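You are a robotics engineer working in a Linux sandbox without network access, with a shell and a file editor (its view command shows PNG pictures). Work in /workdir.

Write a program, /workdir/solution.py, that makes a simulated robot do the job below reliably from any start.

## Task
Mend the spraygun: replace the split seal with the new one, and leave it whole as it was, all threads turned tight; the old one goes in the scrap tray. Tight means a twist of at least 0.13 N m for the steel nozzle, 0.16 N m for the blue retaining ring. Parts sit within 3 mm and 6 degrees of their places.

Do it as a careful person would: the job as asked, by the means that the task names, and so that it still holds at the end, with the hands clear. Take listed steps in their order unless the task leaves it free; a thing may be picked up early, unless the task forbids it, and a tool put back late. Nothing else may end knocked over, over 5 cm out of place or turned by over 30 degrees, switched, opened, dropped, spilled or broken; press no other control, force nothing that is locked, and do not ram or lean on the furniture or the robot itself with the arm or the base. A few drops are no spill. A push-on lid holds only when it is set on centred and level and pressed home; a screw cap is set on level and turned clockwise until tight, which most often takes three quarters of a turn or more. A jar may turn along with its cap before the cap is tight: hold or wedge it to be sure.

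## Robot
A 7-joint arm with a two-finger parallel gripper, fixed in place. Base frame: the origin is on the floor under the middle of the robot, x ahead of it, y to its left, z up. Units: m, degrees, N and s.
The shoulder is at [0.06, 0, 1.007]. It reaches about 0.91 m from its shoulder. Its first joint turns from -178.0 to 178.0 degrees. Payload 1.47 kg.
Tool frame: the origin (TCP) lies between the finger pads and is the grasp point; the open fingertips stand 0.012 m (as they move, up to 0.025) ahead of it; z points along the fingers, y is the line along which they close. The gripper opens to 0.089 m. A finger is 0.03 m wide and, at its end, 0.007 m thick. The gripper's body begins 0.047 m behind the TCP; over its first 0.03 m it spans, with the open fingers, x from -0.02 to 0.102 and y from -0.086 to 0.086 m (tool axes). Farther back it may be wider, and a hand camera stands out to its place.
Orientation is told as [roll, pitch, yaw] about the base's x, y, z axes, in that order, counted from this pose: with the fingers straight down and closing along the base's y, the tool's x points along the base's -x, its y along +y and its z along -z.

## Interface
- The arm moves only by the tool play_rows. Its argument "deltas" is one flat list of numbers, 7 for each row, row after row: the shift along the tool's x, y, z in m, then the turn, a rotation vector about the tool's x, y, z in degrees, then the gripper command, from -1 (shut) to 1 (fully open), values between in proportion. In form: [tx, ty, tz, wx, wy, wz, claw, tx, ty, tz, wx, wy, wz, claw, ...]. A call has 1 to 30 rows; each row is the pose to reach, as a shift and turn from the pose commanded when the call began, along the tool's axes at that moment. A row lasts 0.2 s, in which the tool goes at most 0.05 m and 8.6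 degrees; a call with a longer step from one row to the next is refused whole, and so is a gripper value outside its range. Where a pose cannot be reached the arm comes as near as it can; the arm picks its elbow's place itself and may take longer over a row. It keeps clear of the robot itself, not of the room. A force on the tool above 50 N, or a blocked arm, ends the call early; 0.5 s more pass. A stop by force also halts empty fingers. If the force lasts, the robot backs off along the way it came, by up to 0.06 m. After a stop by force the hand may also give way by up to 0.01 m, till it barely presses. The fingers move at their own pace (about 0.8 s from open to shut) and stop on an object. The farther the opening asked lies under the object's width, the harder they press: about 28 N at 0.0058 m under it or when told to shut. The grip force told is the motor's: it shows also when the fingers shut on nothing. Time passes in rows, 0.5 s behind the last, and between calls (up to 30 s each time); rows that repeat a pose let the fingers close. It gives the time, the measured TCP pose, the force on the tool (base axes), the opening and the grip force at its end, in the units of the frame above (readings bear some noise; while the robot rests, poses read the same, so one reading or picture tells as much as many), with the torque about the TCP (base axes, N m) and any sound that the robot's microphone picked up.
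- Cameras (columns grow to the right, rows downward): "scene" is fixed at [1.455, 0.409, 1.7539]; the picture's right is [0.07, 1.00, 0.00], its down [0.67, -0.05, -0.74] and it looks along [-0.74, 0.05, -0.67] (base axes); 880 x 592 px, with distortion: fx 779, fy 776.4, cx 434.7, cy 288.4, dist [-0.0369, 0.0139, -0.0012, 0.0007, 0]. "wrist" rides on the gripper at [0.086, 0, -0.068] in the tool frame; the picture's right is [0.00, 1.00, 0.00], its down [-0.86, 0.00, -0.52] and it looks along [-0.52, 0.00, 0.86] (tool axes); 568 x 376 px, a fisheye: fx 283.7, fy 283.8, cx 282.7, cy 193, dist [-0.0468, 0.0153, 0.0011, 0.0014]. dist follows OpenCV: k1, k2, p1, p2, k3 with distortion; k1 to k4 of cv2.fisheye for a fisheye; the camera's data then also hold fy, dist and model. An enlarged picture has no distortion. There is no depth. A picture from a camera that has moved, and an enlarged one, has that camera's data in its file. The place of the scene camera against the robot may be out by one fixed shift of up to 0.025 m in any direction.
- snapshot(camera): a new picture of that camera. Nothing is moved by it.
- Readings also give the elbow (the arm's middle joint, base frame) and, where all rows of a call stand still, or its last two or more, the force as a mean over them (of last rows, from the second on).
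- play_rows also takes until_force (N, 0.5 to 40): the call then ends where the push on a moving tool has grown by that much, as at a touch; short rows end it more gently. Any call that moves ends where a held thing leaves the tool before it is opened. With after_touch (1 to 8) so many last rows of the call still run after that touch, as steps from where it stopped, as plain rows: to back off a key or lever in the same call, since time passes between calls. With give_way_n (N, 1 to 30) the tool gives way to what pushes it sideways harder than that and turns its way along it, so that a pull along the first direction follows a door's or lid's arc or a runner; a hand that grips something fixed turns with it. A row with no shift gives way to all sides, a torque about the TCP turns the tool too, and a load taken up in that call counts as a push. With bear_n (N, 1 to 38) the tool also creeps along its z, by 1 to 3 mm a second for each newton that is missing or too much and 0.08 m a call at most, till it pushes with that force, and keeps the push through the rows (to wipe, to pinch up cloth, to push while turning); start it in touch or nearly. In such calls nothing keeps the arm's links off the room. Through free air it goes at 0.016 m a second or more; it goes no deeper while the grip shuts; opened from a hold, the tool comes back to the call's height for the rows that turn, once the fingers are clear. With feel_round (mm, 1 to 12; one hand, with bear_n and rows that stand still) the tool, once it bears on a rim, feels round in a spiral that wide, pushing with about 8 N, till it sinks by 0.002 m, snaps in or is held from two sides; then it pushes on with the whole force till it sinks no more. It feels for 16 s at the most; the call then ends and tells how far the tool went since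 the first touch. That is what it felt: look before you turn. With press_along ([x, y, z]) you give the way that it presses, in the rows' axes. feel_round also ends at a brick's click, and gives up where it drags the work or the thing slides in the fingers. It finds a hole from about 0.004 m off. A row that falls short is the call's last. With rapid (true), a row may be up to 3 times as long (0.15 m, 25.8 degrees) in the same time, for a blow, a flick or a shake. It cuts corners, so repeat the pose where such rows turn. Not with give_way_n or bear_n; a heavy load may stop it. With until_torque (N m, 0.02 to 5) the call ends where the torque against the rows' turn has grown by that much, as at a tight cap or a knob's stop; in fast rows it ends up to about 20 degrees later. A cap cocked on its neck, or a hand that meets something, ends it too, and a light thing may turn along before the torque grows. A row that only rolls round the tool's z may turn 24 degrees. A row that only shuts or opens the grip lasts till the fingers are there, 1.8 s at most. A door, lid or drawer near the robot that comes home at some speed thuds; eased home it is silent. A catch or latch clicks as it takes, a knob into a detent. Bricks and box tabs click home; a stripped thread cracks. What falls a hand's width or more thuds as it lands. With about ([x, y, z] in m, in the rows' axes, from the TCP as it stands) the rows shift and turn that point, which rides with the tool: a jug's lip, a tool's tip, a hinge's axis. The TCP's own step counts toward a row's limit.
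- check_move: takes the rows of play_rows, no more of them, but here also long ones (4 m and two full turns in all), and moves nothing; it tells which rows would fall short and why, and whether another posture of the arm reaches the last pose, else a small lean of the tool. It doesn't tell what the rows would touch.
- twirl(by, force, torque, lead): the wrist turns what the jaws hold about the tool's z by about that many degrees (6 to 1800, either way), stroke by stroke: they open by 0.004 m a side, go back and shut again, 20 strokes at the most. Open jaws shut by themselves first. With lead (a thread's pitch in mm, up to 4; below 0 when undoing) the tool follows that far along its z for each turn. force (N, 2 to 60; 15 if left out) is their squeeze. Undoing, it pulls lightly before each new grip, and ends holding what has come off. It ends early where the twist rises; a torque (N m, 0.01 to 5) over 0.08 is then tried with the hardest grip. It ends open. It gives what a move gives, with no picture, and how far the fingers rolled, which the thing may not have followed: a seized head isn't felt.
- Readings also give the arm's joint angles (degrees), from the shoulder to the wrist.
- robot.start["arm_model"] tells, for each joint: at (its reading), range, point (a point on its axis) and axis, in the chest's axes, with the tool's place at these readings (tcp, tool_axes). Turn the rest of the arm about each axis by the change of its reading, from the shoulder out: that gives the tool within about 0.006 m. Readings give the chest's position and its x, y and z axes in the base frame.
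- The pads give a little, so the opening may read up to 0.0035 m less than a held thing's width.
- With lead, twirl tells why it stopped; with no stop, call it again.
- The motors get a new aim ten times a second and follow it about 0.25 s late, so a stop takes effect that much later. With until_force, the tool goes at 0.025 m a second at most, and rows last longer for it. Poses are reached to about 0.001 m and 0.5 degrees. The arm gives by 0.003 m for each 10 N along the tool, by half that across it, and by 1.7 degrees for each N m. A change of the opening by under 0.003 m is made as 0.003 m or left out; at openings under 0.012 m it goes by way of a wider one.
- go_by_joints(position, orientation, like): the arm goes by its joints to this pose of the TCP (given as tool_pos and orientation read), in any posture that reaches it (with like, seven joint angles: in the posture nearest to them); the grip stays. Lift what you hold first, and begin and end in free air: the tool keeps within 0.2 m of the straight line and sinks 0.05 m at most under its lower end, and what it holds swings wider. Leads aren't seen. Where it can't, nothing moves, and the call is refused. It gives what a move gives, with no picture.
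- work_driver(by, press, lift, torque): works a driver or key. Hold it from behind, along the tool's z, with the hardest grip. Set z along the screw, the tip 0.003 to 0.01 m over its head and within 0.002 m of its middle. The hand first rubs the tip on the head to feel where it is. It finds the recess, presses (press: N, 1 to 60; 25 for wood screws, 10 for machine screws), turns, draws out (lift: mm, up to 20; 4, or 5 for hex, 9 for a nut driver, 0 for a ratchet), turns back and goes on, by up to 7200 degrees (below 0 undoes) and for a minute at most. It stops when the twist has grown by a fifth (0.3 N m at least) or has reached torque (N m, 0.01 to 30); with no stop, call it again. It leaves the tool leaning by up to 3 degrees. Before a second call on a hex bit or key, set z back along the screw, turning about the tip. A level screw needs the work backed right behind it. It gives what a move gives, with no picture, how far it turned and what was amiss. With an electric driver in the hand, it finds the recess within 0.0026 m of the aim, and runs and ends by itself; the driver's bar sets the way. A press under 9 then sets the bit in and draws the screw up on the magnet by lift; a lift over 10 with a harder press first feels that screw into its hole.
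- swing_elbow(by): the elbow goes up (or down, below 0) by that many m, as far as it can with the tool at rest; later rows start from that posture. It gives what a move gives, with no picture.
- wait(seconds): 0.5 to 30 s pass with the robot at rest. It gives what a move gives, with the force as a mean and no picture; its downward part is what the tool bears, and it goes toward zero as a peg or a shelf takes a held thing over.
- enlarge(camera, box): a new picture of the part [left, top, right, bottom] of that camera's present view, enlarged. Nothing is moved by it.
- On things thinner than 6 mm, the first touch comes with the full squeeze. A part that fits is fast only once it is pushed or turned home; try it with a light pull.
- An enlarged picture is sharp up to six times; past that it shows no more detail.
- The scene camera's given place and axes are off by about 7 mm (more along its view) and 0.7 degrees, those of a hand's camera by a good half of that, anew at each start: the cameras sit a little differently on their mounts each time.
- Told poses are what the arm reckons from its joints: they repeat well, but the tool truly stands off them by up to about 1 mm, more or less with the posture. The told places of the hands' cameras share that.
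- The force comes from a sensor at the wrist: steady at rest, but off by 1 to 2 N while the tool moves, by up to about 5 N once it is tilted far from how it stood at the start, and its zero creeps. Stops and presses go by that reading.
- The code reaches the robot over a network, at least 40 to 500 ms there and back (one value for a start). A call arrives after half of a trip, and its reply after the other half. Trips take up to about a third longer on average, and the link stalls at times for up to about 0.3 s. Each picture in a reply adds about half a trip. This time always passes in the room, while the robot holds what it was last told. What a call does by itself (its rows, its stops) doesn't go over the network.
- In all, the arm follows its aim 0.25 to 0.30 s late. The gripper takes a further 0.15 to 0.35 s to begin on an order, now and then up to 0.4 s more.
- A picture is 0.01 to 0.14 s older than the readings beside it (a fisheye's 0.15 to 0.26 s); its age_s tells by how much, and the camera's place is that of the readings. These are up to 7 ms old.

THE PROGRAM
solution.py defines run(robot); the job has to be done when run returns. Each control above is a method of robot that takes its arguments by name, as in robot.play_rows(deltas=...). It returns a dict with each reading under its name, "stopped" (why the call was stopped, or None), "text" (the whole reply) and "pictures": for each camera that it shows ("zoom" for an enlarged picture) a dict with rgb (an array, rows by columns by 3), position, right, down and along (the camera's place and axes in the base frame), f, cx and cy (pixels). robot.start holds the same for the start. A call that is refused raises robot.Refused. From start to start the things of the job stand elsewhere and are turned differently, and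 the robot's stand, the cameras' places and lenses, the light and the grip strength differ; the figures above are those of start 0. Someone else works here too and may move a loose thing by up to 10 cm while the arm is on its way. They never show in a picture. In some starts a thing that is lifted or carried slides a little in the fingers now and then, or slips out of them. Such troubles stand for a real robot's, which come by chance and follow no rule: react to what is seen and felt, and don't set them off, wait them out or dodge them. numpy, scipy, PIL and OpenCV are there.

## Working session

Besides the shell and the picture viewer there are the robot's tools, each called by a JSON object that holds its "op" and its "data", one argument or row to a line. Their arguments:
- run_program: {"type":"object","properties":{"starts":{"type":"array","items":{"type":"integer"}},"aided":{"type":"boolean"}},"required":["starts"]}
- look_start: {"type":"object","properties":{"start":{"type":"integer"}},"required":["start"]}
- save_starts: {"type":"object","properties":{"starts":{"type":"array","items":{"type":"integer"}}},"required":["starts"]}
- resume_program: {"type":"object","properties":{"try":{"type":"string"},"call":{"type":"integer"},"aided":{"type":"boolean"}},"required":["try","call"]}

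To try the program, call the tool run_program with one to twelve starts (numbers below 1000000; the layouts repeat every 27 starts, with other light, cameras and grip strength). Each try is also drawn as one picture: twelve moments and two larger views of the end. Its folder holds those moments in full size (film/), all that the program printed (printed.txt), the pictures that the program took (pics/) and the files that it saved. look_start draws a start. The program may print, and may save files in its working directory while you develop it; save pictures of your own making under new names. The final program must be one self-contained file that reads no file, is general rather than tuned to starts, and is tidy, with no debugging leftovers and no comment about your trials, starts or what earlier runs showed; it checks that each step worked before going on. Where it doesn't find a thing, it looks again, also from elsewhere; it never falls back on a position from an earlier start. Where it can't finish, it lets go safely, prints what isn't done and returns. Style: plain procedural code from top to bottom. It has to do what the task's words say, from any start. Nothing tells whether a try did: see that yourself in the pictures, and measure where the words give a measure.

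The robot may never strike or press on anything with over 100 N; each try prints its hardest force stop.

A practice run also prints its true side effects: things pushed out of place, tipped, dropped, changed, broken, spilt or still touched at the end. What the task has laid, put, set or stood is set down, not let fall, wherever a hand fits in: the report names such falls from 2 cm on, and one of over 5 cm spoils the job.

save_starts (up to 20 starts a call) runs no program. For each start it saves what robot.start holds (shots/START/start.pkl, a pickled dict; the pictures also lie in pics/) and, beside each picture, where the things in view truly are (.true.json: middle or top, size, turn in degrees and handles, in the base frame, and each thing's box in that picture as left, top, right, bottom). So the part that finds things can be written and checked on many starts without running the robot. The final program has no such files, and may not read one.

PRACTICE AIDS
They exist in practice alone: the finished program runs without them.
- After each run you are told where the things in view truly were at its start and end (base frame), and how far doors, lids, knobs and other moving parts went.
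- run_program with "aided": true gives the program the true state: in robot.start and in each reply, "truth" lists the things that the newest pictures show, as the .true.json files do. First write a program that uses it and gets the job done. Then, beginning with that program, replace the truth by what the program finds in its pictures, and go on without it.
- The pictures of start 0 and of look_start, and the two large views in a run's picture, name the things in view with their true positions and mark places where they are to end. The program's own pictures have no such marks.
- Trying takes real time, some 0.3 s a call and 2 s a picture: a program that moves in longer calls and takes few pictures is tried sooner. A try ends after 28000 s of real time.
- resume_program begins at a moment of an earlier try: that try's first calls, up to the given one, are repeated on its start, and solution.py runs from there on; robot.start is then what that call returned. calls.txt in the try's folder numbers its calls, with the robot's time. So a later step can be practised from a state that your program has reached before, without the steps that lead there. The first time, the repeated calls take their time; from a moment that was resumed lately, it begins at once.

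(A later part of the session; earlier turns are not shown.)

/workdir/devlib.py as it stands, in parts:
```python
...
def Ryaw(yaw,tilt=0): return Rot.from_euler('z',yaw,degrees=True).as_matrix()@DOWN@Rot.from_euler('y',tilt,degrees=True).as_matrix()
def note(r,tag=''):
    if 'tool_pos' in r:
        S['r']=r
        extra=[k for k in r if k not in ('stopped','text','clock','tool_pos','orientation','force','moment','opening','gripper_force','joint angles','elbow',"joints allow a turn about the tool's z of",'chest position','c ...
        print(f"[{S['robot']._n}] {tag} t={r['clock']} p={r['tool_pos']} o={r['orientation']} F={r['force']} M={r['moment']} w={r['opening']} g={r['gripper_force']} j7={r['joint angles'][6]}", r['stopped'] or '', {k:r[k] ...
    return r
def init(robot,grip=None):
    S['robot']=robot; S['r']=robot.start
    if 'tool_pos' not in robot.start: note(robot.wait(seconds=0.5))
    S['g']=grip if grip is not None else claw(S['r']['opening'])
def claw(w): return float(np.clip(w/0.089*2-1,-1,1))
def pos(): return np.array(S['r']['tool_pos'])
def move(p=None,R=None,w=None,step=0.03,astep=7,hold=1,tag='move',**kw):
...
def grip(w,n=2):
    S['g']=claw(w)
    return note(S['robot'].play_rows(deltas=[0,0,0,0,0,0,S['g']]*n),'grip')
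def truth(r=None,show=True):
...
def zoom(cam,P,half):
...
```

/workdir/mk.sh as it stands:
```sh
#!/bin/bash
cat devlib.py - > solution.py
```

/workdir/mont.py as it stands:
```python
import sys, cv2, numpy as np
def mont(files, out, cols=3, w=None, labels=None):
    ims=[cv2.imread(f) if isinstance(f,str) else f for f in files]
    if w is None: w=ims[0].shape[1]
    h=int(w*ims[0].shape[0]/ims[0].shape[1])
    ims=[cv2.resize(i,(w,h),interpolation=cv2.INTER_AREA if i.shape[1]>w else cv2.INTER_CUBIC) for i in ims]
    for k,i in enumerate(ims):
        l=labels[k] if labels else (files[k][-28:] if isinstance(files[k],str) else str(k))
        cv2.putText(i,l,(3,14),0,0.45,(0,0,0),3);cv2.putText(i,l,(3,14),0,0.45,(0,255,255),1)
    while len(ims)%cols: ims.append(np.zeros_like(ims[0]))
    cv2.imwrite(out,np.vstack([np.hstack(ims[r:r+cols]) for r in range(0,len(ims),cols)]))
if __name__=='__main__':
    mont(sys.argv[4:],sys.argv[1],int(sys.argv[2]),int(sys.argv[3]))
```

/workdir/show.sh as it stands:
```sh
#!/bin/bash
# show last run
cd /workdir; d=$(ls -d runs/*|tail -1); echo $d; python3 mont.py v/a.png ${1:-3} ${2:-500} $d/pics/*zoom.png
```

{"op": "resume_program", "data": {
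  "try": "007_start3",
  "call": 46,
  "aided": true
}}

```text
start 3: the program ran to its end; ended at 349 s after 37 calls; force stops 0; side effects: gun nozzle is still touched; picture: runs/008_start3/film.png
truly, at the start (base frame, m): new seal middle [0.046, 0.44, 0.744], turned 45.0 degrees; brass air cap middle [0.226, 0.523, 0.911], turned -45.0 degrees; blue retaining ring middle [0.226, 0.523, 0.883], turned -45.0 degrees; scrap tray top [0.269, 0.345, 0.744], turned -47.0 degrees; leaflet middle [0.524, 0.169, 0.873], turned -46.0 degrees; blue shorts middle [0.66, 0.37, 0.773], its own corners (two of the hem, then the upper outer ends) [[0.701, 0.4, 0.741], [0.605, 0.481, 0.742], [0.535, 0.407, 0.741], [0.589, 0.314, 0.741]], the middle of its top edge [0.589, 0.4, 0.741], 18% lying open; scrap tray middle [0.269, 0.345, 0.751], turned -47.0 degrees
truly, at the end (base frame, m): new seal middle [0.046, 0.44, 0.744], turned 45.0 degrees; black air baffle middle [0.226, 0.523, 0.888], turned -45.0 degrees; brass air cap middle [0.368, 0.551, 0.758], turned -45.0 degrees; steel nozzle middle [0.226, 0.523, 0.912], turned 84.0 degrees; blue retaining ring middle [0.311, 0.608, 0.756], turned 95.0 degrees; split seal middle [0.226, 0.523, 0.879], turned -45.0 degrees; scrap tray top [0.269, 0.345, 0.744], turned -47.0 degrees; scrap tray middle [0.269, 0.345, 0.751], turned -47.0 degrees; folded white shorts middle [0.472, 0.766, 0.764], turned 136.0 degrees; folded white shorts middle [0.467, 0.781, 0.748], turned 134.0 degrees
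.0] w=0.0 g=22.2 j7=-37.6 stopped in row 10: the force on the tool changed by as much as was asked; the commanded pose now lies on the row's line, as far along as the tool got {}
[27]  t=241.9 p=[0.1272, 0.4245, 0.7643] o=[0.1, 0.1, -45.0] F=[-0.2, -0.5, 0.0] M=[0.08, -0.04, 0.01] w=0.0 g=22.0 j7=-37.6  {'mean force': [-0.01, -0.42, 0.06]}
[28] move t=242.8 p=[0.127, 0.423, 0.7719] o=[0.1, 0.1, -45.0] F=[0.1, -0.5, -0.2] M=[0.09, 0.01, 0.0] w=0.0 g=21.9 j7=-38.9  
[29] move t=245.2 p=[0.1276, 0.4247, 1.0002] o=[0.0, 0.0, -45.0] F=[-0.4, -0.6, -0.3] M=[0.11, -0.06, -0.01] w=0.0402 g=0.0 j7=-61.3  
[30] move t=247.1 p=[0.2257, 0.523, 0.9995] o=[-0.1, 0.0, -45.0] F=[0.0, -0.1, 0.2] M=[0.03, -0.01, 0.0] w=0.0402 g=0.1 j7=-54.0  
[31] move t=248.2 p=[0.2265, 0.5233, 0.94] o=[-0.1, 0.0, -45.0] F=[-0.1, -0.3, -0.5] M=[0.07, -0.01, 0.0] w=0.0402 g=0.1 j7=-52.5  
[32] move t=249.9 p=[0.2257, 0.5228, 0.9193] o=[-0.1, 0.0, -45.0] F=[-0.1, -0.4, -0.2] M=[0.07, 0.0, 0.01] w=0.0402 g=0.0 j7=-51.8  
[33]  t=286.0 p=[0.226, 0.5234, 0.9207] o=[0.2, 0.0, -45.1] F=[-0.1, -0.6, -0.1] M=[0.11, 0.0, -0.01] w=0.0347 g=0.0 j7=-51.8  {'mean force': [-0.09, -0.59, -0.2], 'fingers rolled': -360.0, 'strokes': 4}
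zoom 35 wrist 1049.3 (568, 568, 3)
   T new seal [0.046, 0.44, 0.744] [0.03, 0.03, 0.008] 45.0 0 [0.74, 0.748]
   T black air baffle [0.226, 0.523, 0.888] [0.034, 0.034, 0.01] -45.0 0 [0.883, 0.893]
   T brass air cap [0.368, 0.551, 0.758] [0.038, 0.038, 0.036] -45.0 0 [0.74, 0.776]
   T steel nozzle [0.226, 0.523, 0.906] [0.023, 0.023, 0.024] -45.0 0 [0.894, 0.917]
   T blue retaining ring [0.311, 0.608, 0.756] [0.049, 0.049, 0.033] 95.0 0 [0.74, 0.773]
   T split seal [0.226, 0.523, 0.879] [0.03, 0.03, 0.008] -45.0 0 [0.875, 0.883]
[36]  t=349.2 p=[0.2261, 0.5227, 0.9281] o=[0.4, -0.2, 84.7] F=[-0.2, -0.7, -0.5] M=[0.12, -0.02, -0.01] w=0.0226 g=27.0 j7=-173.4 it has come off its thread and is still held {'fingers rolled': -850.0, 'strokes': 6}
zoom 38 wrist 1111.1 (568, 568, 3)
   T new seal [0.046, 0.44, 0.744] [0.03, 0.03, 0.008] 45.0 0 [0.74, 0.748]
   T black air baffle [0.226, 0.523, 0.888] [0.034, 0.034, 0.01] -45.0 0 [0.883, 0.893]
   T brass air cap [0.368, 0.551, 0.758] [0.038, 0.038, 0.036] -45.0 0 [0.74, 0.776]
   T steel nozzle [0.226, 0.523, 0.912] [0.023, 0.023, 0.024] 84.0 0 [0.901, 0.924]
   T blue retaining ring [0.311, 0.608, 0.756] [0.049, 0.049, 0.033] 95.0 0 [0.74, 0.773]
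   T split seal [0.226, 0.523, 0.879] [0.03, 0.03, 0.008] -45.0 0 [0.875, 0.883]
```

```bash
cd /workdir; d=$(ls -d runs/*|tail -1); grep -v '   T \| move \| grip ' $d/printed.txt | cut -c1-150; tail -5 $d/calls.txt
```

```text
[6] touch t=209.6 p=[0.1276, 0.4245, 0.7523] o=[0.0, 0.1, -44.9] F=[-0.2, -0.6, 0.3] M=[0.09, -0.02, 0.0] w=0.0889 g=0.4 j7=-36.1 stopped in row 25: t
[7]  t=210.7 p=[0.1276, 0.4244, 0.7523] o=[0.1, 0.1, -44.9] F=[-0.3, -0.6, 0.2] M=[0.1, -0.03, 0.0] w=0.0889 g=0.2 j7=-36.1  {'mean force': [-0.27, -0
[10] touch t=216.6 p=[0.1264, 0.424, 0.7586] o=[-0.2, -0.2, -44.9] F=[-0.4, -0.4, 0.3] M=[0.11, -0.04, 0.0] w=0.0698 g=0.2 j7=-36.9 stopped in row 15:
[11]  t=217.6 p=[0.1264, 0.424, 0.7586] o=[-0.2, -0.2, -44.9] F=[-0.4, -0.3, 0.2] M=[0.08, -0.04, 0.0] w=0.0698 g=0.2 j7=-37.0  {'mean force': [-0.39,
[14] touch t=222.8 p=[0.1273, 0.4239, 0.7629] o=[0.1, 0.1, -45.0] F=[0.2, -0.8, 0.6] M=[0.05, -0.02, 0.02] w=0.0499 g=0.3 j7=-37.6 stopped in row 11: 
[15]  t=223.9 p=[0.1273, 0.4239, 0.7629] o=[0.1, 0.1, -45.0] F=[0.2, -0.7, 0.6] M=[0.06, -0.02, 0.02] w=0.0499 g=0.1 j7=-37.6  {'mean force': [0.22, -
[18] touch t=228.7 p=[0.1268, 0.4243, 0.7646] o=[0.1, 0.1, -45.0] F=[0.6, -0.3, 0.6] M=[0.01, 0.06, 0.01] w=0.0347 g=0.5 j7=-37.7 stopped in row 9: th
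[19]  t=229.7 p=[0.1267, 0.4243, 0.7646] o=[0.1, 0.1, -45.0] F=[0.7, -0.2, 0.6] M=[0.01, 0.05, 0.01] w=0.0347 g=0.1 j7=-37.7  {'mean force': [0.66, -0
[22] touch t=234.6 p=[0.1272, 0.4238, 0.7652] o=[-0.2, -0.2, -45.0] F=[-0.3, -0.2, -0.1] M=[0.06, -0.04, 0.0] w=0.0226 g=0.1 j7=-37.9 stopped in row 9
[23]  t=235.6 p=[0.1271, 0.4238, 0.7652] o=[-0.2, -0.2, -45.0] F=[-0.2, -0.3, -0.1] M=[0.04, -0.04, 0.01] w=0.0226 g=0.1 j7=-37.9  {'mean force': [-0.
[26] touch t=240.8 p=[0.1273, 0.4245, 0.7643] o=[0.1, 0.1, -45.0] F=[0.0, -0.5, 0.5] M=[0.07, -0.01, 0.0] w=0.0 g=22.2 j7=-37.6 stopped in row 10: the
[27]  t=241.9 p=[0.1272, 0.4245, 0.7643] o=[0.1, 0.1, -45.0] F=[-0.2, -0.5, 0.0] M=[0.08, -0.04, 0.01] w=0.0 g=22.0 j7=-37.6  {'mean force': [-0.01, -
[33]  t=286.0 p=[0.226, 0.5234, 0.9207] o=[0.2, 0.0, -45.1] F=[-0.1, -0.6, -0.1] M=[0.11, 0.0, -0.01] w=0.0347 g=0.0 j7=-51.8  {'mean force': [-0.09, 
zoom 35 wrist 1049.3 (568, 568, 3)
[36]  t=349.2 p=[0.2261, 0.5227, 0.9281] o=[0.4, -0.2, 84.7] F=[-0.2, -0.7, -0.5] M=[0.12, -0.02, -0.01] w=0.0226 g=27.0 j7=-173.4 it has come off its
zoom 38 wrist 1111.1 (568, 568, 3)
79 286.0 s snapshot
80 286.1 s enlarge
81 349.2 s twirl
82 349.3 s snapshot
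83 349.4 s enlarge
```

```bash
cd /workdir; sed -i "s/r\['stopped'\] or ''/(r['stopped'] or '')[:60]/" devlib.py; ./mk.sh <<'E'
def run(robot):
    init(robot,claw(0.012))
    G=np.array([0.226,0.523,0.883])
    R=Ryaw(-45)
    ex=np.array([1,-1,0])/2**.5; ey=np.array([1,1,0])/2**.5
    def at(x,y,z): 
        p=G+ex*x+ey*y; p[2]=z; return p
    move(at(0,0,0.96),step=0.005,until_force=8)
    truth(zoom('scene',at(0,0,0.91),0.03),0)
    move(at(0,0,1.0),R)
    def park(x,y,w,z=0.76):
        move(at(x,y,1.0),R)
        move(at(x,y,0.79),R)
        move(at(x,y,z),R,until_force=3,step=0.002)
        grip(w)
        move(at(x,y,0.83),R)
        truth(zoom('wrist',at(x,y,0.75),0.03),0)
        move(at(x,y,1.0),R)
        move(at(0,0,1.0),R)
    park(-0.07,0.12,0.05)
    move(at(0,0,0.94),R)
    truth(zoom('wrist',at(0,0,0.89),0.03),0)
    move(at(0,0,0.909),R)
    grip(0.026)
    move(at(0,0,0.945),R,step=0.005,until_force=8)
    truth(zoom('scene',at(0,0,0.90),0.03),0)
    truth(zoom('wrist',at(0,0,0.91),0.03),0)
    move(at(0,0,1.0),R)
    park(0.12,0.05,0.05)
    move(at(0,0,0.94),R)
    truth(zoom('wrist',at(0,0,0.88),0.03),0)
    move(at(0,0,0.901),R)
    grip(0.025)
    move(at(0,0,0.945),R,step=0.005,until_force=20)
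    truth(zoom('scene',at(0,0,0.90),0.03),0)
    truth(zoom('wrist',at(0,0,0.90),0.04))
E
```

```text
(no output)
```

{"op": "resume_program", "data": {
  "try": "008_start3",
  "call": 81,
  "aided": true
}}

```text
start 3: the program ran to its end; ended at 400 s after 41 calls; force stops 0; side effects: gun seal old is still touched; picture: runs/009_start3/film.png
truly, at the start (base frame, m): new seal middle [0.046, 0.44, 0.744], turned 45.0 degrees; brass air cap middle [0.226, 0.523, 0.911], turned -45.0 degrees; blue retaining ring middle [0.226, 0.523, 0.883], turned -45.0 degrees; scrap tray top [0.269, 0.345, 0.744], turned -47.0 degrees; leaflet middle [0.524, 0.169, 0.873], turned -46.0 degrees; blue shorts middle [0.66, 0.37, 0.773], its own corners (two of the hem, then the upper outer ends) [[0.701, 0.4, 0.741], [0.605, 0.481, 0.742], [0.535, 0.407, 0.741], [0.589, 0.314, 0.741]], the middle of its top edge [0.589, 0.4, 0.741], 18% lying open; scrap tray middle [0.269, 0.345, 0.751], turned -47.0 degrees
truly, at the end (base frame, m): new seal middle [0.046, 0.44, 0.744], turned 45.0 degrees; black air baffle middle [0.346, 0.475, 0.745], turned -44.0 degrees; brass air cap middle [0.368, 0.551, 0.758], turned -45.0 degrees; steel nozzle middle [0.262, 0.658, 0.752], turned -45.0 degrees; blue retaining ring middle [0.305, 0.638, 0.756], turned 98.0 degrees; split seal middle [0.227, 0.523, 0.923], turned -45.0 degrees; scrap tray top [0.269, 0.345, 0.744], turned -47.0 degrees; scrap tray middle [0.269, 0.345, 0.751], turned -47.0 degrees; folded white shorts middle [0.472, 0.766, 0.764], turned 136.0 degrees; folded white shorts middle [0.467, 0.781, 0.748], turned 134.0 degrees
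=[0.3, -0.3, -0.3] M=[0.07, 0.04, -0.01] w=0.0339 g=19.1 j7=-53.0  
zoom 21 scene 8632.4 (587, 880, 3)
zoom 23 wrist 1186.4 (568, 568, 3)
[24] move t=378.7 p=[0.2265, 0.5229, 0.9999] o=[0.0, 0.0, -44.9] F=[0.2, -0.5, -0.3] M=[0.09, 0.03, 0.0] w=0.0339 g=19.0 j7=-54.4  
[25] move t=380.5 p=[0.3464, 0.473, 0.9998] o=[-0.1, 0.1, -45.0] F=[0.3, -0.6, -0.3] M=[0.12, 0.06, 0.0] w=0.0339 g=19.5 j7=-68.6  
[26] move t=382.7 p=[0.3458, 0.4735, 0.7898] o=[-0.1, 0.1, -45.0] F=[0.2, -0.8, -0.3] M=[0.14, 0.02, 0.0] w=0.0339 g=19.7 j7=-60.9  
[27] move t=386.1 p=[0.3462, 0.4742, 0.7662] o=[-0.1, 0.1, -45.0] F=[-0.4, -0.6, 0.3] M=[0.1, -0.04, 0.01] w=0.0339 g=19.5 j7=-59.8 stopped in row 14: the force on the tool changed by as much  {}
[28] grip t=387.7 p=[0.3462, 0.4742, 0.7661] o=[-0.1, 0.1, -45.0] F=[-0.3, -0.5, -0.2] M=[0.1, -0.04, 0.0] w=0.0499 g=0.1 j7=-59.8  {'mean force': [-0.3, -0.57, -0.13]}
[29] move t=389.1 p=[0.3463, 0.4733, 0.8297] o=[0.0, 0.1, -45.0] F=[0.1, -0.6, -0.1] M=[0.1, 0.02, 0.0] w=0.0499 g=0.1 j7=-62.8  
zoom 31 wrist 1570.6 (568, 568, 3)
[32] move t=391.2 p=[0.3446, 0.4735, 1.0005] o=[0.3, -0.3, -45.0] F=[0.0, -0.5, -0.3] M=[0.08, 0.01, 0.0] w=0.0499 g=0.0 j7=-68.2  
[33] move t=393.0 p=[0.2259, 0.5237, 0.9999] o=[0.0, 0.0, -45.1] F=[-0.3, -0.7, -0.3] M=[0.13, -0.04, -0.01] w=0.0499 g=0.1 j7=-54.1  
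[34] move t=394.2 p=[0.2264, 0.5223, 0.9402] o=[0.0, 0.0, -45.1] F=[-0.4, -0.5, -0.1] M=[0.1, -0.05, 0.0] w=0.0499 g=0.1 j7=-52.7  
zoom 36 wrist 1399.5 (568, 568, 3)
[37] move t=395.6 p=[0.2258, 0.5233, 0.9008] o=[0.0, 0.0, -45.1] F=[-0.4, -0.2, 0.1] M=[0.06, -0.05, 0.0] w=0.0499 g=0.0 j7=-51.1  
[38] grip t=397.2 p=[0.2258, 0.5233, 0.901] o=[0.0, 0.0, -45.1] F=[-0.3, -0.4, 0.1] M=[0.09, -0.04, -0.01] w=0.03 g=18.2 j7=-51.1  {'mean force': [-0.24, -0.52, 0.1]}
[39] move t=399.8 p=[0.2264, 0.5232, 0.9452] o=[0.0, 0.0, -45.1] F=[0.0, -0.7, -0.6] M=[0.12, 0.0, -0.01] w=0.03 g=17.7 j7=-52.9  
zoom 40 scene 8632.4 (587, 880, 3)
zoom 42 wrist 917.8 (568, 568, 3)
   T new seal [0.046, 0.44, 0.744] [0.03, 0.03, 0.008] 45.0 0 [0.74, 0.748]
   T black air baffle [0.346, 0.475, 0.745] [0.034, 0.034, 0.01] -44.0 0 [0.74, 0.75]
   T brass air cap [0.368, 0.551, 0.758] [0.038, 0.038, 0.036] -45.0 0 [0.74, 0.776]
   T steel nozzle [0.262, 0.658, 0.752] [0.023, 0.023, 0.024] -45.0 0 [0.74, 0.763]
   T blue retaining ring [0.305, 0.638, 0.756] [0.049, 0.049, 0.033] 98.0 0 [0.74, 0.773]
   T split seal [0.227, 0.523, 0.923] [0.03, 0.03, 0.008] -45.0 0 [0.919, 0.927]
```

```bash
cd /workdir; ./show.sh 3 500; d=$(ls -d runs/*|tail -1); grep 'stopped\|grip' $d/printed.txt | cut -c1-200; tail -5 $d/calls.txt
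```

```text
runs/009_start3
[8] move t=363.5 p=[0.262, 0.6576, 0.7674] o=[0.0, 0.0, -44.9] F=[0.1, -1.0, -0.3] M=[0.16, 0.02, 0.0] w=0.0226 g=26.8 j7=-49.6 stopped in row 14: the force on the tool changed by as much  {}
[9] grip t=365.1 p=[0.262, 0.6576, 0.7674] o=[0.0, 0.0, -44.9] F=[0.2, -0.9, -0.7] M=[0.15, 0.04, 0.0] w=0.0499 g=0.2 j7=-49.6  {'mean force': [0.13, -0.91, -0.52]}
[19] grip t=374.8 p=[0.2261, 0.5226, 0.909] o=[0.0, 0.0, -45.4] F=[0.5, -0.2, 0.1] M=[0.12, 0.01, 0.01] w=0.0339 g=19.3 j7=-51.3  {'mean force': [0.16, -0.45, 0.06]}
[27] move t=386.1 p=[0.3462, 0.4742, 0.7662] o=[-0.1, 0.1, -45.0] F=[-0.4, -0.6, 0.3] M=[0.1, -0.04, 0.01] w=0.0339 g=19.5 j7=-59.8 stopped in row 14: the force on the tool changed by as much  {}
[28] grip t=387.7 p=[0.3462, 0.4742, 0.7661] o=[-0.1, 0.1, -45.0] F=[-0.3, -0.5, -0.2] M=[0.1, -0.04, 0.0] w=0.0499 g=0.1 j7=-59.8  {'mean force': [-0.3, -0.57, -0.13]}
[38] grip t=397.2 p=[0.2258, 0.5233, 0.901] o=[0.0, 0.0, -45.1] F=[-0.3, -0.4, 0.1] M=[0.09, -0.04, -0.01] w=0.03 g=18.2 j7=-51.1  {'mean force': [-0.24, -0.52, 0.1]}
118 397.2 s play_rows
119 399.8 s play_rows
120 399.8 s enlarge
121 399.9 s snapshot
122 400.0 s enlarge
```

View /workdir/v/a.png

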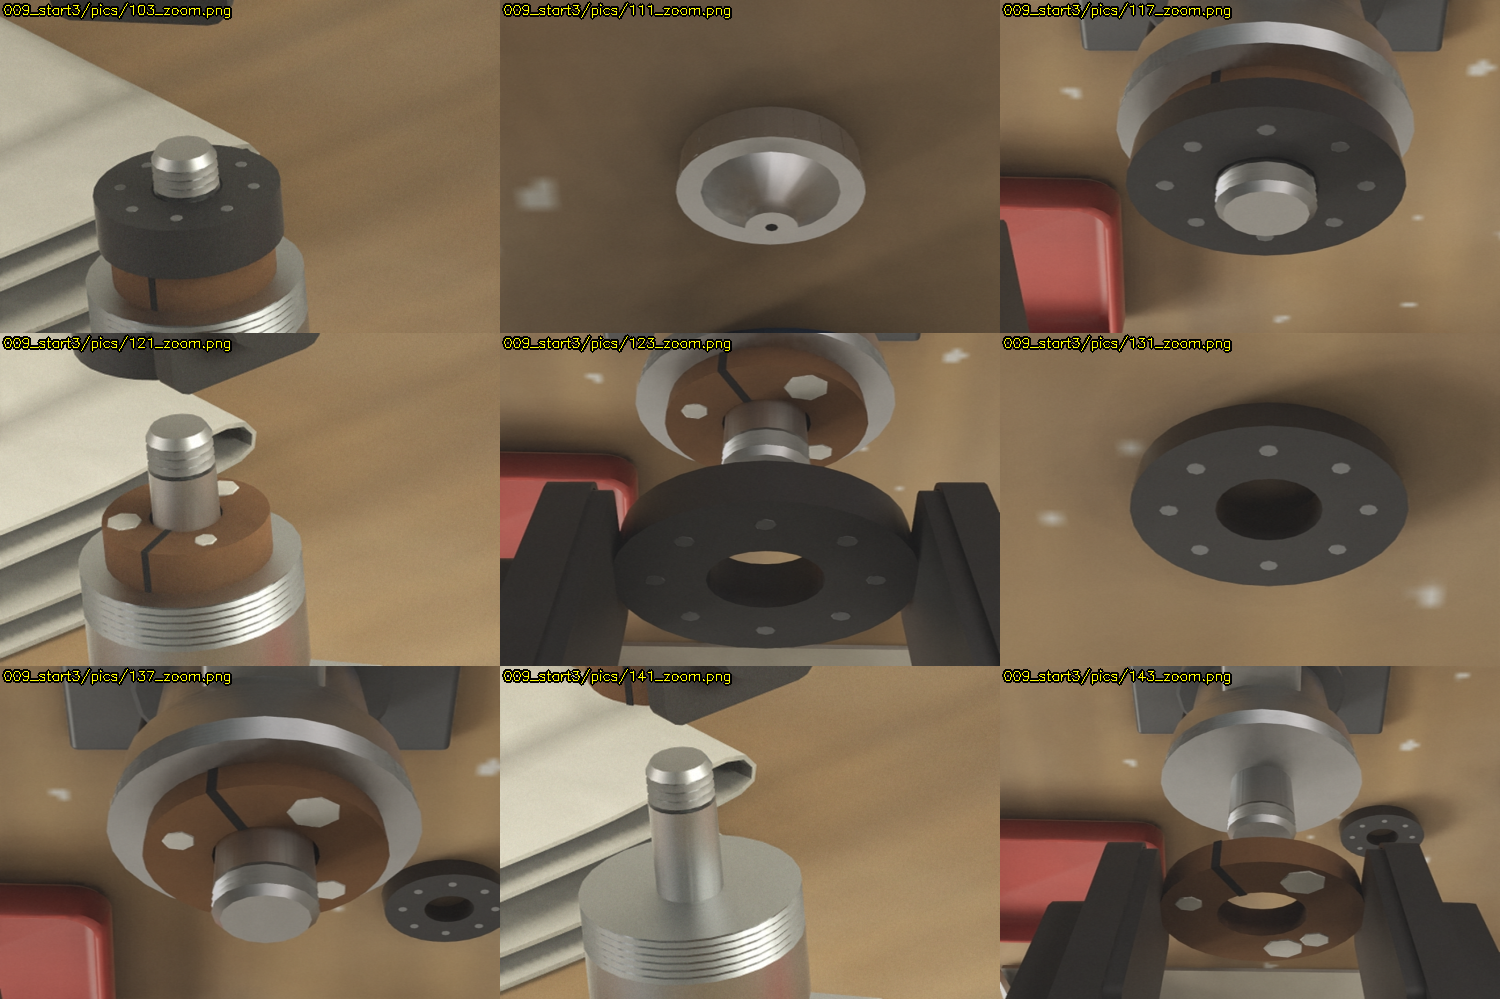

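```bash
cd /workdir; grep 'T blue' runs/009_start3/printed.txt; sed -n 1,12p runs/009_start3/printed.txt | cut -c1-130
python3 - <<'E'
s=open('mont.py').read()
s=s.replace("ims=[cv2.resize(i,(w,h),interpolation=cv2.INTER_AREA if i.shape[1]>w else cv2.INTER_CUBIC) for i in ims]","""h=int(w*max(i.shape[0]/i.shape[1] for i in ims))
    def fit(i):
        j=cv2.resize(i,(w,int(w*i.shape[0]/i.shape[1])),interpolation=cv2.INTER_AREA if i.shape[1]>w else cv2.INTER_CUBIC)
        o=np.zeros((h,w,3),np.uint8); o[:len(j)]=j[:h]; return o
    ims=[fit(i) for i in ims]""")
open('mont.py','w').write(s)
E
./mk.sh <<'E'
def run(robot):
    init(robot,claw(0.025))
    G=np.array([0.226,0.523,0.883])
    R=Ryaw(-45)
    def T(n): return np.array(truth(robot.snapshot(camera='scene'),0)[n]['centre'])
    def at(P,z): return np.array([P[0],P[1],z])
    P=[0.269,0.345]
    move(at(G,1.0),R); move(at(P,1.0),R); move(at(P,0.79),R); move(at(P,0.76),R,until_force=3,step=0.002); grip(0.045); move(at(P,0.85),R)
    truth(zoom('wrist',at(P,0.75),0.07),0)
    move(at(P,1.0),R)
    def fetch(n,z,w,sq):
        P=T(n)
        move(at(P,1.0),R,w=w+0.02); move(at(P,0.83),R); zoom('wrist',P,0.03); move(at(P,z),R); grip(w-sq); move(at(P,1.0),R); move(at(G,1.0),R)
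    fetch('new seal',0.7665,0.03,0.005)
    move(at(G,0.935),R); zoom('wrist',at(G,0.905),0.03)
    move(at(G,0.895),R,until_force=5,step=0.002); grip(0.045); move(at(G,0.94),R); truth(zoom('wrist',at(G,0.89),0.03)); move(at(G,1.0),R)
    fetch('black air baffle',0.7665,0.034,0.006)
    move(at(G,0.935),R); zoom('wrist',at(G,0.905),0.03)
    move(at(G,0.895),R,until_force=5,step=0.002); grip(0.045); move(at(G,0.94),R); truth(zoom('wrist',at(G,0.89),0.03),0); move(at(G,1.0),R)
    fetch('steel nozzle',0.7675,0.023,0.006)
    move(at(G,0.935),R); zoom('wrist',at(G,0.905),0.03)
    move(at(G,0.91),R,until_force=4,step=0.002); truth(zoom('wrist',at(G,0.905),0.03))
E
```

```text
   T blue retaining ring [0.305, 0.638, 0.756] [0.049, 0.049, 0.033] 98.0 0 [0.74, 0.773]
[2] move t=351.4 p=[0.2256, 0.523, 0.9604] o=[0.4, -0.2, 84.7] F=[-0.2, -0.6, -0.7] M=[0.1, -0.03, -0.01] w=0.0226 g=26.9 j7=-174.
zoom 4 scene 8446.7 (587, 880, 3)
[5] move t=356.2 p=[0.226, 0.5228, 1.0] o=[0.1, -0.1, -44.8] F=[0.1, -0.4, -0.7] M=[0.08, 0.01, 0.0] w=0.0226 g=27.0 j7=-54.0  
[6] move t=358.0 p=[0.2592, 0.6489, 0.9998] o=[0.0, 0.0, -44.9] F=[-0.1, -0.7, -1.0] M=[0.12, -0.01, 0.0] w=0.0226 g=27.0 j7=-56.5
[7] move t=360.2 p=[0.2603, 0.6568, 0.7891] o=[0.0, 0.0, -44.9] F=[0.1, -0.4, -0.8] M=[0.08, 0.02, 0.0] w=0.0226 g=27.0 j7=-49.6  
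[8] move t=363.5 p=[0.262, 0.6576, 0.7674] o=[0.0, 0.0, -44.9] F=[0.1, -1.0, -0.3] M=[0.16, 0.02, 0.0] w=0.0226 g=26.8 j7=-49.6 st
[9] grip t=365.1 p=[0.262, 0.6576, 0.7674] o=[0.0, 0.0, -44.9] F=[0.2, -0.9, -0.7] M=[0.15, 0.04, 0.0] w=0.0499 g=0.2 j7=-49.6  {'
[10] move t=366.5 p=[0.2611, 0.6573, 0.83] o=[0.1, 0.1, -45.4] F=[0.2, -0.6, 0.0] M=[0.1, 0.03, -0.01] w=0.0499 g=0.1 j7=-49.9  
zoom 12 wrist 1570.6 (568, 568, 3)
[13] move t=368.7 p=[0.2618, 0.6564, 0.9759] o=[0.0, -0.1, -44.9] F=[-0.2, -0.7, 0.0] M=[0.12, -0.03, 0.01] w=0.0499 g=0.1 j7=-56.
[14] move t=370.7 p=[0.2256, 0.523, 0.9992] o=[0.0, 0.0, -44.9] F=[-0.1, -0.5, -0.4] M=[0.08, -0.01, 0.0] w=0.0499 g=0.0 j7=-54.3 
[15] move t=371.9 p=[0.2255, 0.5237, 0.9407] o=[0.0, 0.0, -44.9] F=[0.0, -0.3, -0.3] M=[0.06, 0.01, 0.0] w=0.0499 g=0.0 j7=-52.8  
```

{"op": "resume_program", "data": {
  "try": "009_start3",
  "call": 119,
  "aided": true
}}

```text
start 3: the program ran to its end; ended at 473 s after 60 calls; force stops 0; side effects: gun nozzle is still touched; picture: runs/010_start3/film.png
truly, at the start (base frame, m): new seal middle [0.046, 0.44, 0.744], turned 45.0 degrees; brass air cap middle [0.226, 0.523, 0.911], turned -45.0 degrees; blue retaining ring middle [0.226, 0.523, 0.883], turned -45.0 degrees; scrap tray top [0.269, 0.345, 0.744], turned -47.0 degrees; leaflet middle [0.524, 0.169, 0.873], turned -46.0 degrees; blue shorts middle [0.66, 0.37, 0.773], its own corners (two of the hem, then the upper outer ends) [[0.701, 0.4, 0.741], [0.605, 0.481, 0.742], [0.535, 0.407, 0.741], [0.589, 0.314, 0.741]], the middle of its top edge [0.589, 0.4, 0.741], 18% lying open; scrap tray middle [0.269, 0.345, 0.751], turned -47.0 degrees
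truly, at the end (base frame, m): new seal middle [0.227, 0.523, 0.879], turned 45.0 degrees; black air baffle middle [0.226, 0.523, 0.888], turned -45.0 degrees; brass air cap middle [0.368, 0.551, 0.758], turned -45.0 degrees; steel nozzle middle [0.226, 0.523, 0.908], turned -46.0 degrees; blue retaining ring middle [0.305, 0.638, 0.756], turned 98.0 degrees; split seal middle [0.27, 0.345, 0.748], turned -45.0 degrees; scrap tray top [0.269, 0.345, 0.744], turned -47.0 degrees; scrap tray middle [0.269, 0.345, 0.751], turned -47.0 degrees; folded white shorts middle [0.472, 0.766, 0.764], turned 136.0 degrees; folded white shorts middle [0.467, 0.781, 0.748], turned 134.0 degrees
p t=455.1 p=[0.2256, 0.5231, 0.91] o=[0.1, -0.2, -45.1] F=[-0.5, -0.8, -0.2] M=[0.15, -0.06, 0.0] w=0.0452 g=0.1 j7=-48.1  {'mean force': [-0.43, -0.81, -0.15]}
[43] move t=456.3 p=[0.2262, 0.5225, 0.9395] o=[-0.2, 0.2, -45.1] F=[-0.2, -0.6, -0.5] M=[0.12, -0.02, -0.01] w=0.0452 g=0.0 j7=-49.8  
zoom 45 wrist 1310.0 (568, 568, 3)
[46] move t=457.9 p=[0.2261, 0.5234, 1.001] o=[-0.2, -0.1, -44.6] F=[-0.1, -0.3, -0.6] M=[0.06, 0.0, 0.0] w=0.0452 g=0.1 j7=-51.9  
[48] move t=459.7 p=[0.2597, 0.6491, 0.9985] o=[0.0, 0.1, -45.0] F=[-0.2, -0.7, -0.3] M=[0.13, -0.04, -0.01] w=0.0421 g=0.2 j7=-55.6  {'out of reach, approached as far as the arm can': 'row 5 (row 5: the arm is stretched; short by 0.009 m and 0.0 degrees)'}
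[49] move t=461.7 p=[0.2628, 0.6576, 0.8301] o=[0.2, -0.1, -45.0] F=[-0.2, -0.3, -0.2] M=[0.06, -0.01, -0.01] w=0.0421 g=0.1 j7=-48.9  
zoom 51 wrist 1554.4 (568, 568, 3)
[52] move t=463.3 p=[0.2621, 0.6581, 0.768] o=[0.2, -0.1, -45.0] F=[-0.5, -0.3, -0.2] M=[0.07, -0.06, 0.0] w=0.0421 g=0.1 j7=-48.0  
[53] grip t=465.4 p=[0.2624, 0.6582, 0.7683] o=[-0.1, 0.3, -45.0] F=[-0.4, -0.4, -0.2] M=[0.09, -0.03, 0.0] w=0.0226 g=16.0 j7=-48.4  {'mean force': [-0.42, -0.37, -0.12]}
[54] move t=467.7 p=[0.2603, 0.6576, 0.9739] o=[0.1, -0.4, -45.0] F=[-0.3, -0.6, -0.4] M=[0.12, -0.03, 0.0] w=0.0226 g=15.9 j7=-56.3  {'out of reach, approached as far as the arm can': 'row 8 (row 8: the arm is stretched; short by 0.026 m and 0.0 degrees)'}
[55] move t=469.7 p=[0.2266, 0.5228, 0.9995] o=[-0.1, 0.1, -45.1] F=[0.0, -0.5, -0.6] M=[0.09, 0.01, 0.0] w=0.0226 g=15.8 j7=-54.0  
[56] move t=471.1 p=[0.2252, 0.5238, 0.9353] o=[-0.1, 0.1, -45.1] F=[-0.2, -0.4, -0.6] M=[0.08, -0.01, -0.01] w=0.0226 g=16.3 j7=-52.2  
zoom 58 wrist 1136.2 (568, 568, 3)
[59] move t=473.3 p=[0.2259, 0.5235, 0.9245] o=[-0.1, 0.1, -45.1] F=[-0.2, -0.2, 0.1] M=[0.11, -0.02, -0.01] w=0.0226 g=15.8 j7=-51.8 stopped in row 8: the force on the tool changed by as much a {}
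zoom 61 wrist 1029.6 (568, 568, 3)
   T new seal [0.227, 0.523, 0.879] [0.03, 0.03, 0.008] 45.0 0 [0.875, 0.883]
   T black air baffle [0.226, 0.523, 0.888] [0.034, 0.034, 0.01] -45.0 0 [0.883, 0.893]
   T brass air cap [0.368, 0.551, 0.758] [0.038, 0.038, 0.036] -45.0 0 [0.74, 0.776]
   T steel nozzle [0.226, 0.523, 0.908] [0.023, 0.023, 0.024] -46.0 0 [0.896, 0.919]
   T blue retaining ring [0.305, 0.638, 0.756] [0.049, 0.049, 0.033] 98.0 0 [0.74, 0.773]
   T split seal [0.27, 0.345, 0.748] [0.03, 0.03, 0.008] -45.0 0 [0.744, 0.752]
```

```bash
cd /workdir; ./show.sh 4 380; d=$(ls -d runs/*|tail -1); grep 'stopped\|grip' $d/printed.txt | cut -c1-200; tail -5 $d/calls.txt
```

```text
runs/010_start3
[5] move t=408.6 p=[0.2694, 0.3456, 0.7699] o=[0.0, 0.1, -45.0] F=[-0.3, -0.6, 0.5] M=[0.11, -0.03, 0.0] w=0.03 g=17.7 j7=-66.4 stopped in row 13: the force on the tool changed by as much  {}
[6] grip t=410.0 p=[0.2694, 0.3456, 0.7699] o=[0.0, 0.1, -45.0] F=[-0.2, -0.6, -0.1] M=[0.12, -0.03, 0.01] w=0.0452 g=0.0 j7=-66.4  {'mean force': [-0.25, -0.56, 0.02]}
[17] grip t=421.8 p=[0.046, 0.4402, 0.7667] o=[0.2, -0.1, -45.0] F=[-0.4, -0.5, -0.1] M=[0.09, -0.04, 0.0] w=0.03 g=16.5 j7=-20.6  {'mean force': [-0.37, -0.4, -0.07]}
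[23] move t=432.7 p=[0.2262, 0.5234, 0.9014] o=[0.0, 0.0, -45.0] F=[-0.8, 0.2, 0.6] M=[0.15, -0.03, 0.0] w=0.03 g=16.0 j7=-48.1 stopped in row 21: the force on the tool changed by as much  {}
[24] grip t=434.1 p=[0.2265, 0.523, 0.9011] o=[0.0, 0.0, -45.0] F=[-0.3, -0.7, 0.0] M=[0.13, -0.03, 0.0] w=0.0452 g=0.1 j7=-48.1  {'mean force': [-0.44, -0.5, 0.22]}
[35] grip t=444.3 p=[0.3458, 0.4744, 0.7671] o=[0.0, 0.0, -45.0] F=[-0.1, -0.8, -0.2] M=[0.14, 0.0, 0.0] w=0.0339 g=15.9 j7=-56.1  {'mean force': [-0.09, -0.78, -0.24]}
[41] move t=453.7 p=[0.2257, 0.5231, 0.91] o=[0.1, -0.2, -45.1] F=[-0.4, -0.9, 0.4] M=[0.13, -0.04, 0.0] w=0.0339 g=16.0 j7=-48.1 stopped in row 15: the force on the tool changed by as much  {}
[42] grip t=455.1 p=[0.2256, 0.5231, 0.91] o=[0.1, -0.2, -45.1] F=[-0.5, -0.8, -0.2] M=[0.15, -0.06, 0.0] w=0.0452 g=0.1 j7=-48.1  {'mean force': [-0.43, -0.81, -0.15]}
[53] grip t=465.4 p=[0.2624, 0.6582, 0.7683] o=[-0.1, 0.3, -45.0] F=[-0.4, -0.4, -0.2] M=[0.09, -0.03, 0.0] w=0.0226 g=16.0 j7=-48.4  {'mean force': [-0.42, -0.37, -0.12]}
[59] move t=473.3 p=[0.2259, 0.5235, 0.9245] o=[-0.1, 0.1, -45.1] F=[-0.2, -0.2, 0.1] M=[0.11, -0.02, -0.01] w=0.0226 g=15.8 j7=-51.8 stopped in row 8: the force on the tool changed by as much a {}
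175 471.1 s snapshot
176 471.2 s enlarge
177 473.3 s play_rows
178 473.4 s snapshot
179 473.4 s enlarge
```

View /workdir/v/a.png

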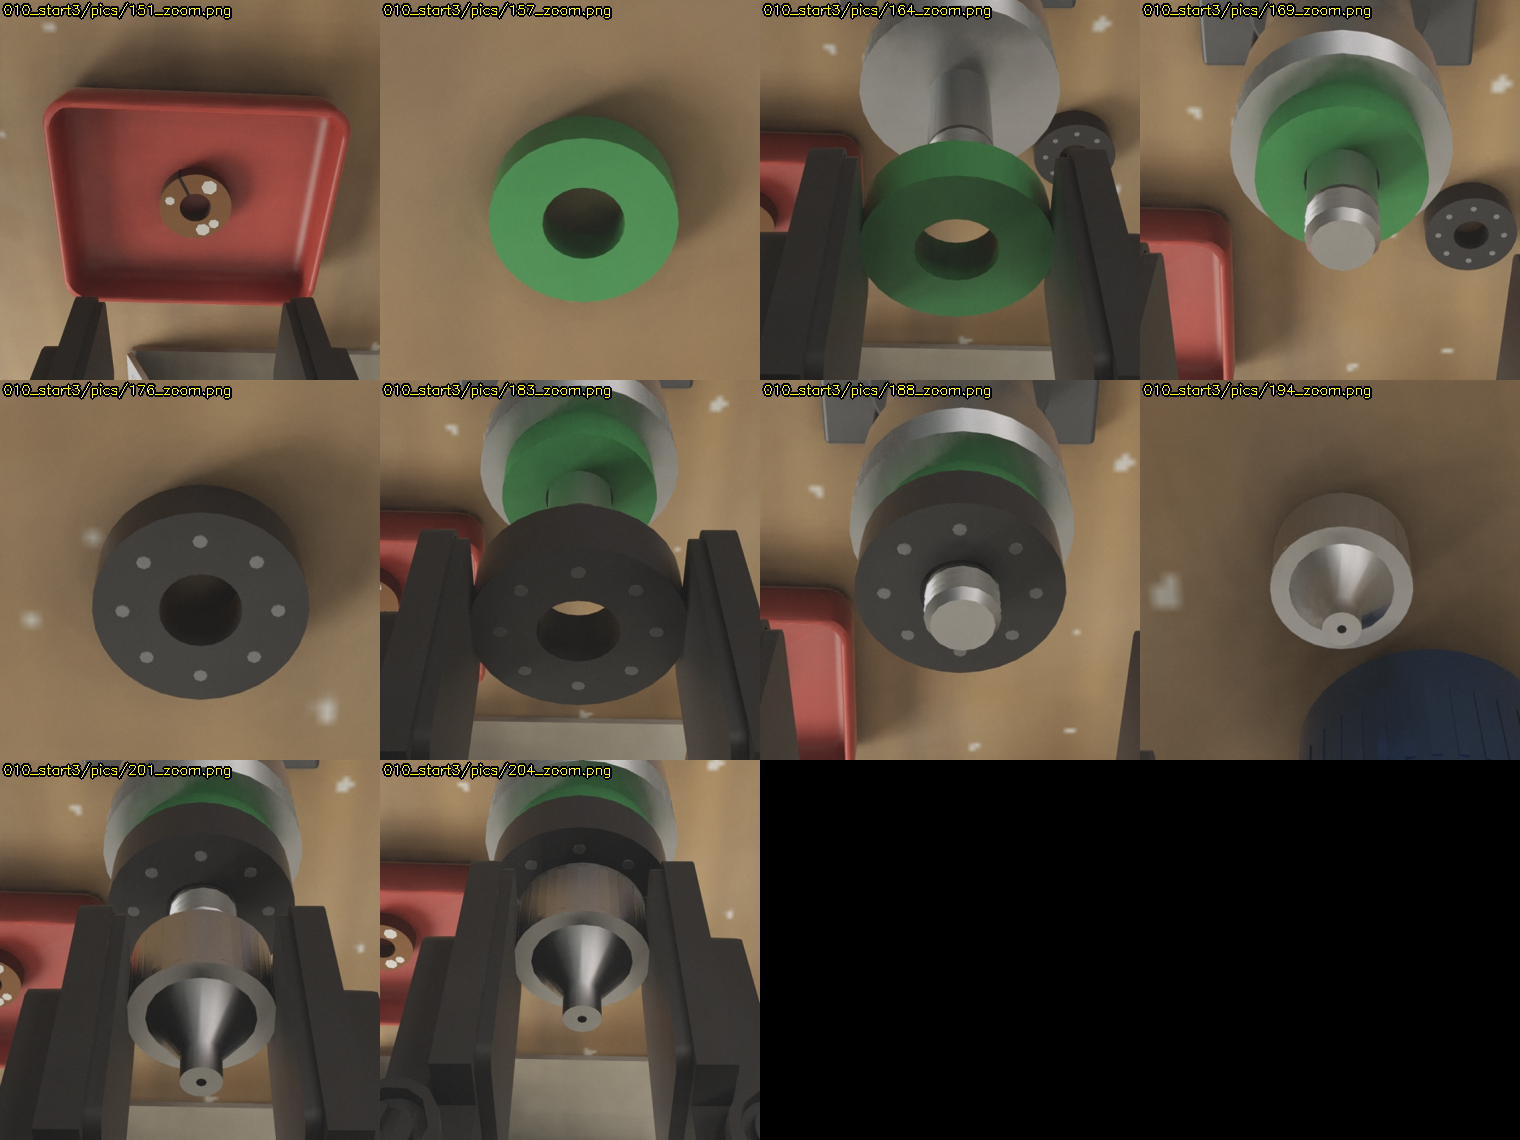

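```bash
cd /workdir; ./mk.sh <<'E'
def run(robot):
    init(robot,claw(0.017))
    G=np.array([0.226,0.523,0.883])
    R=Ryaw(-45)
    r=note(robot.twirl(by=1800,force=15,lead=1.0,torque=0.18)); print(r['text'][-330:])
    truth(robot.snapshot(camera='scene'))
    move(pos(),R)
    grip(0.0)
    for k in range(12):
        r=note(robot.play_rows(deltas=[0,0,0,0,0,1,-1, 0,0,0,0,0,2,-1]+[0,0,0,0,0,2,-1]*3),'turn')
        print('     ',truth(r,0)['steel nozzle']['yaw'])
E
```

```text
(no output)
```

{"op": "resume_program", "data": {
  "try": "010_start3",
  "call": 177,
  "aided": true
}}

```text
start 3: the program ran to its end; ended at 571 s after 16 calls; force stops 0; side effects: gun nozzle is still touched; picture: runs/011_start3/film.png
truly, at the start (base frame, m): new seal middle [0.046, 0.44, 0.744], turned 45.0 degrees; brass air cap middle [0.226, 0.523, 0.911], turned -45.0 degrees; blue retaining ring middle [0.226, 0.523, 0.883], turned -45.0 degrees; scrap tray top [0.269, 0.345, 0.744], turned -47.0 degrees; leaflet middle [0.524, 0.169, 0.873], turned -46.0 degrees; blue shorts middle [0.66, 0.37, 0.773], its own corners (two of the hem, then the upper outer ends) [[0.701, 0.4, 0.741], [0.605, 0.481, 0.742], [0.535, 0.407, 0.741], [0.589, 0.314, 0.741]], the middle of its top edge [0.589, 0.4, 0.741], 18% lying open; scrap tray middle [0.269, 0.345, 0.751], turned -47.0 degrees
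truly, at the end (base frame, m): new seal middle [0.227, 0.523, 0.879], turned 45.0 degrees; black air baffle middle [0.226, 0.523, 0.888], turned -45.0 degrees; brass air cap middle [0.368, 0.551, 0.758], turned -45.0 degrees; steel nozzle middle [0.226, 0.523, 0.905], turned -62.0 degrees; blue retaining ring middle [0.305, 0.638, 0.756], turned 98.0 degrees; split seal middle [0.27, 0.345, 0.748], turned -45.0 degrees; scrap tray top [0.269, 0.345, 0.744], turned -47.0 degrees; scrap tray middle [0.269, 0.345, 0.751], turned -47.0 degrees; folded white shorts middle [0.472, 0.766, 0.764], turned 136.0 degrees; folded white shorts middle [0.467, 0.781, 0.748], turned 134.0 degrees
.0 0 [0.744, 0.752]
[4] move t=550.0 p=[0.2263, 0.5231, 0.9226] o=[0.1, -0.2, -44.9] F=[0.3, -0.2, -0.4] M=[0.13, 0.0, 0.02] w=0.0222 g=14.9 j7=-51.7  
[5] grip t=551.4 p=[0.2263, 0.5231, 0.9226] o=[0.1, -0.2, -44.9] F=[0.0, -0.6, -0.6] M=[0.15, -0.05, 0.02] w=0.0222 g=26.4 j7=-51.7  {'mean force': [0.09, -0.36, -0.39]}
[6] turn t=553.0 p=[0.2262, 0.5232, 0.9226] o=[0.1, -0.2, -46.6] F=[0.0, -0.6, 0.2] M=[0.17, -0.01, 0.18] w=0.0222 g=26.4 j7=-50.0  {'mean force': [0.1, -0.23, 0.12]}
      -59.0
[7] turn t=554.6 p=[0.2262, 0.5232, 0.9226] o=[0.1, -0.2, -48.6] F=[-0.1, -1.3, 0.1] M=[0.19, -0.03, 0.18] w=0.0222 g=26.3 j7=-48.2  {'mean force': [-0.06, -0.73, -0.08]}
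      -60.0
[8] turn t=556.2 p=[0.2263, 0.5231, 0.9225] o=[0.1, -0.1, -50.5] F=[-0.3, 0.0, -0.1] M=[0.08, 0.01, 0.21] w=0.0222 g=27.2 j7=-46.4  {'mean force': [-0.03, -0.52, -0.01]}
      -61.0
[9] turn t=557.8 p=[0.2262, 0.5233, 0.9225] o=[0.1, -0.1, -52.6] F=[-0.5, -0.4, -0.1] M=[0.19, -0.08, 0.17] w=0.0226 g=26.2 j7=-44.4  {'mean force': [-0.18, -0.09, -0.22]}
      -61.0
[10] turn t=559.4 p=[0.2262, 0.5234, 0.9225] o=[0.1, -0.1, -54.6] F=[-0.2, -1.1, 0.1] M=[0.14, -0.07, 0.17] w=0.0226 g=27.0 j7=-42.5  {'mean force': [0.07, -0.33, 0.03]}
      -61.0
[11] turn t=561.0 p=[0.2261, 0.5234, 0.9225] o=[0.1, -0.1, -56.6] F=[0.0, 0.0, -0.2] M=[0.05, 0.05, 0.13] w=0.0226 g=27.0 j7=-40.6  {'mean force': [-0.16, -0.54, -0.02]}
      -61.0
[12] turn t=562.5 p=[0.2262, 0.5234, 0.9224] o=[0.0, -0.1, -58.7] F=[-0.2, -1.5, 0.6] M=[0.03, -0.04, 0.14] w=0.0226 g=26.9 j7=-38.6  {'mean force': [-0.1, -0.42, 0.06]}
      -62.0
[13] turn t=564.1 p=[0.2262, 0.5235, 0.9224] o=[0.0, -0.1, -60.9] F=[-0.4, -2.0, 0.6] M=[0.11, -0.08, 0.15] w=0.0226 g=27.3 j7=-36.6  {'mean force': [-0.22, -0.84, 0.0]}
      -62.0
[14] turn t=565.8 p=[0.2261, 0.5236, 0.9224] o=[0.0, -0.1, -62.6] F=[0.0, -1.0, -0.5] M=[0.13, 0.04, 0.14] w=0.0226 g=27.0 j7=-34.9  {'mean force': [-0.05, -0.92, -0.39]}
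      -62.0
[15] turn t=567.4 p=[0.2261, 0.5236, 0.9224] o=[0.1, 0.0, -64.9] F=[0.3, 2.7, 0.0] M=[0.23, -0.01, 0.09] w=0.0226 g=26.8 j7=-32.7  {'mean force': [0.19, 1.63, -0.05]}
      -62.0
[16] turn t=569.0 p=[0.2262, 0.5235, 0.9224] o=[0.1, 0.0, -66.6] F=[0.1, -0.7, 0.4] M=[0.13, -0.04, 0.12] w=0.0226 g=26.8 j7=-31.1  {'mean force': [0.22, -0.27, 0.17]}
      -62.0
[17] turn t=570.5 p=[0.2262, 0.5236, 0.9224] o=[0.1, 0.0, -68.8] F=[0.5, 0.2, -0.4] M=[0.15, 0.08, 0.08] w=0.0226 g=26.9 j7=-29.1  {'mean force': [0.26, -0.48, -0.33]}
      -62.0
```

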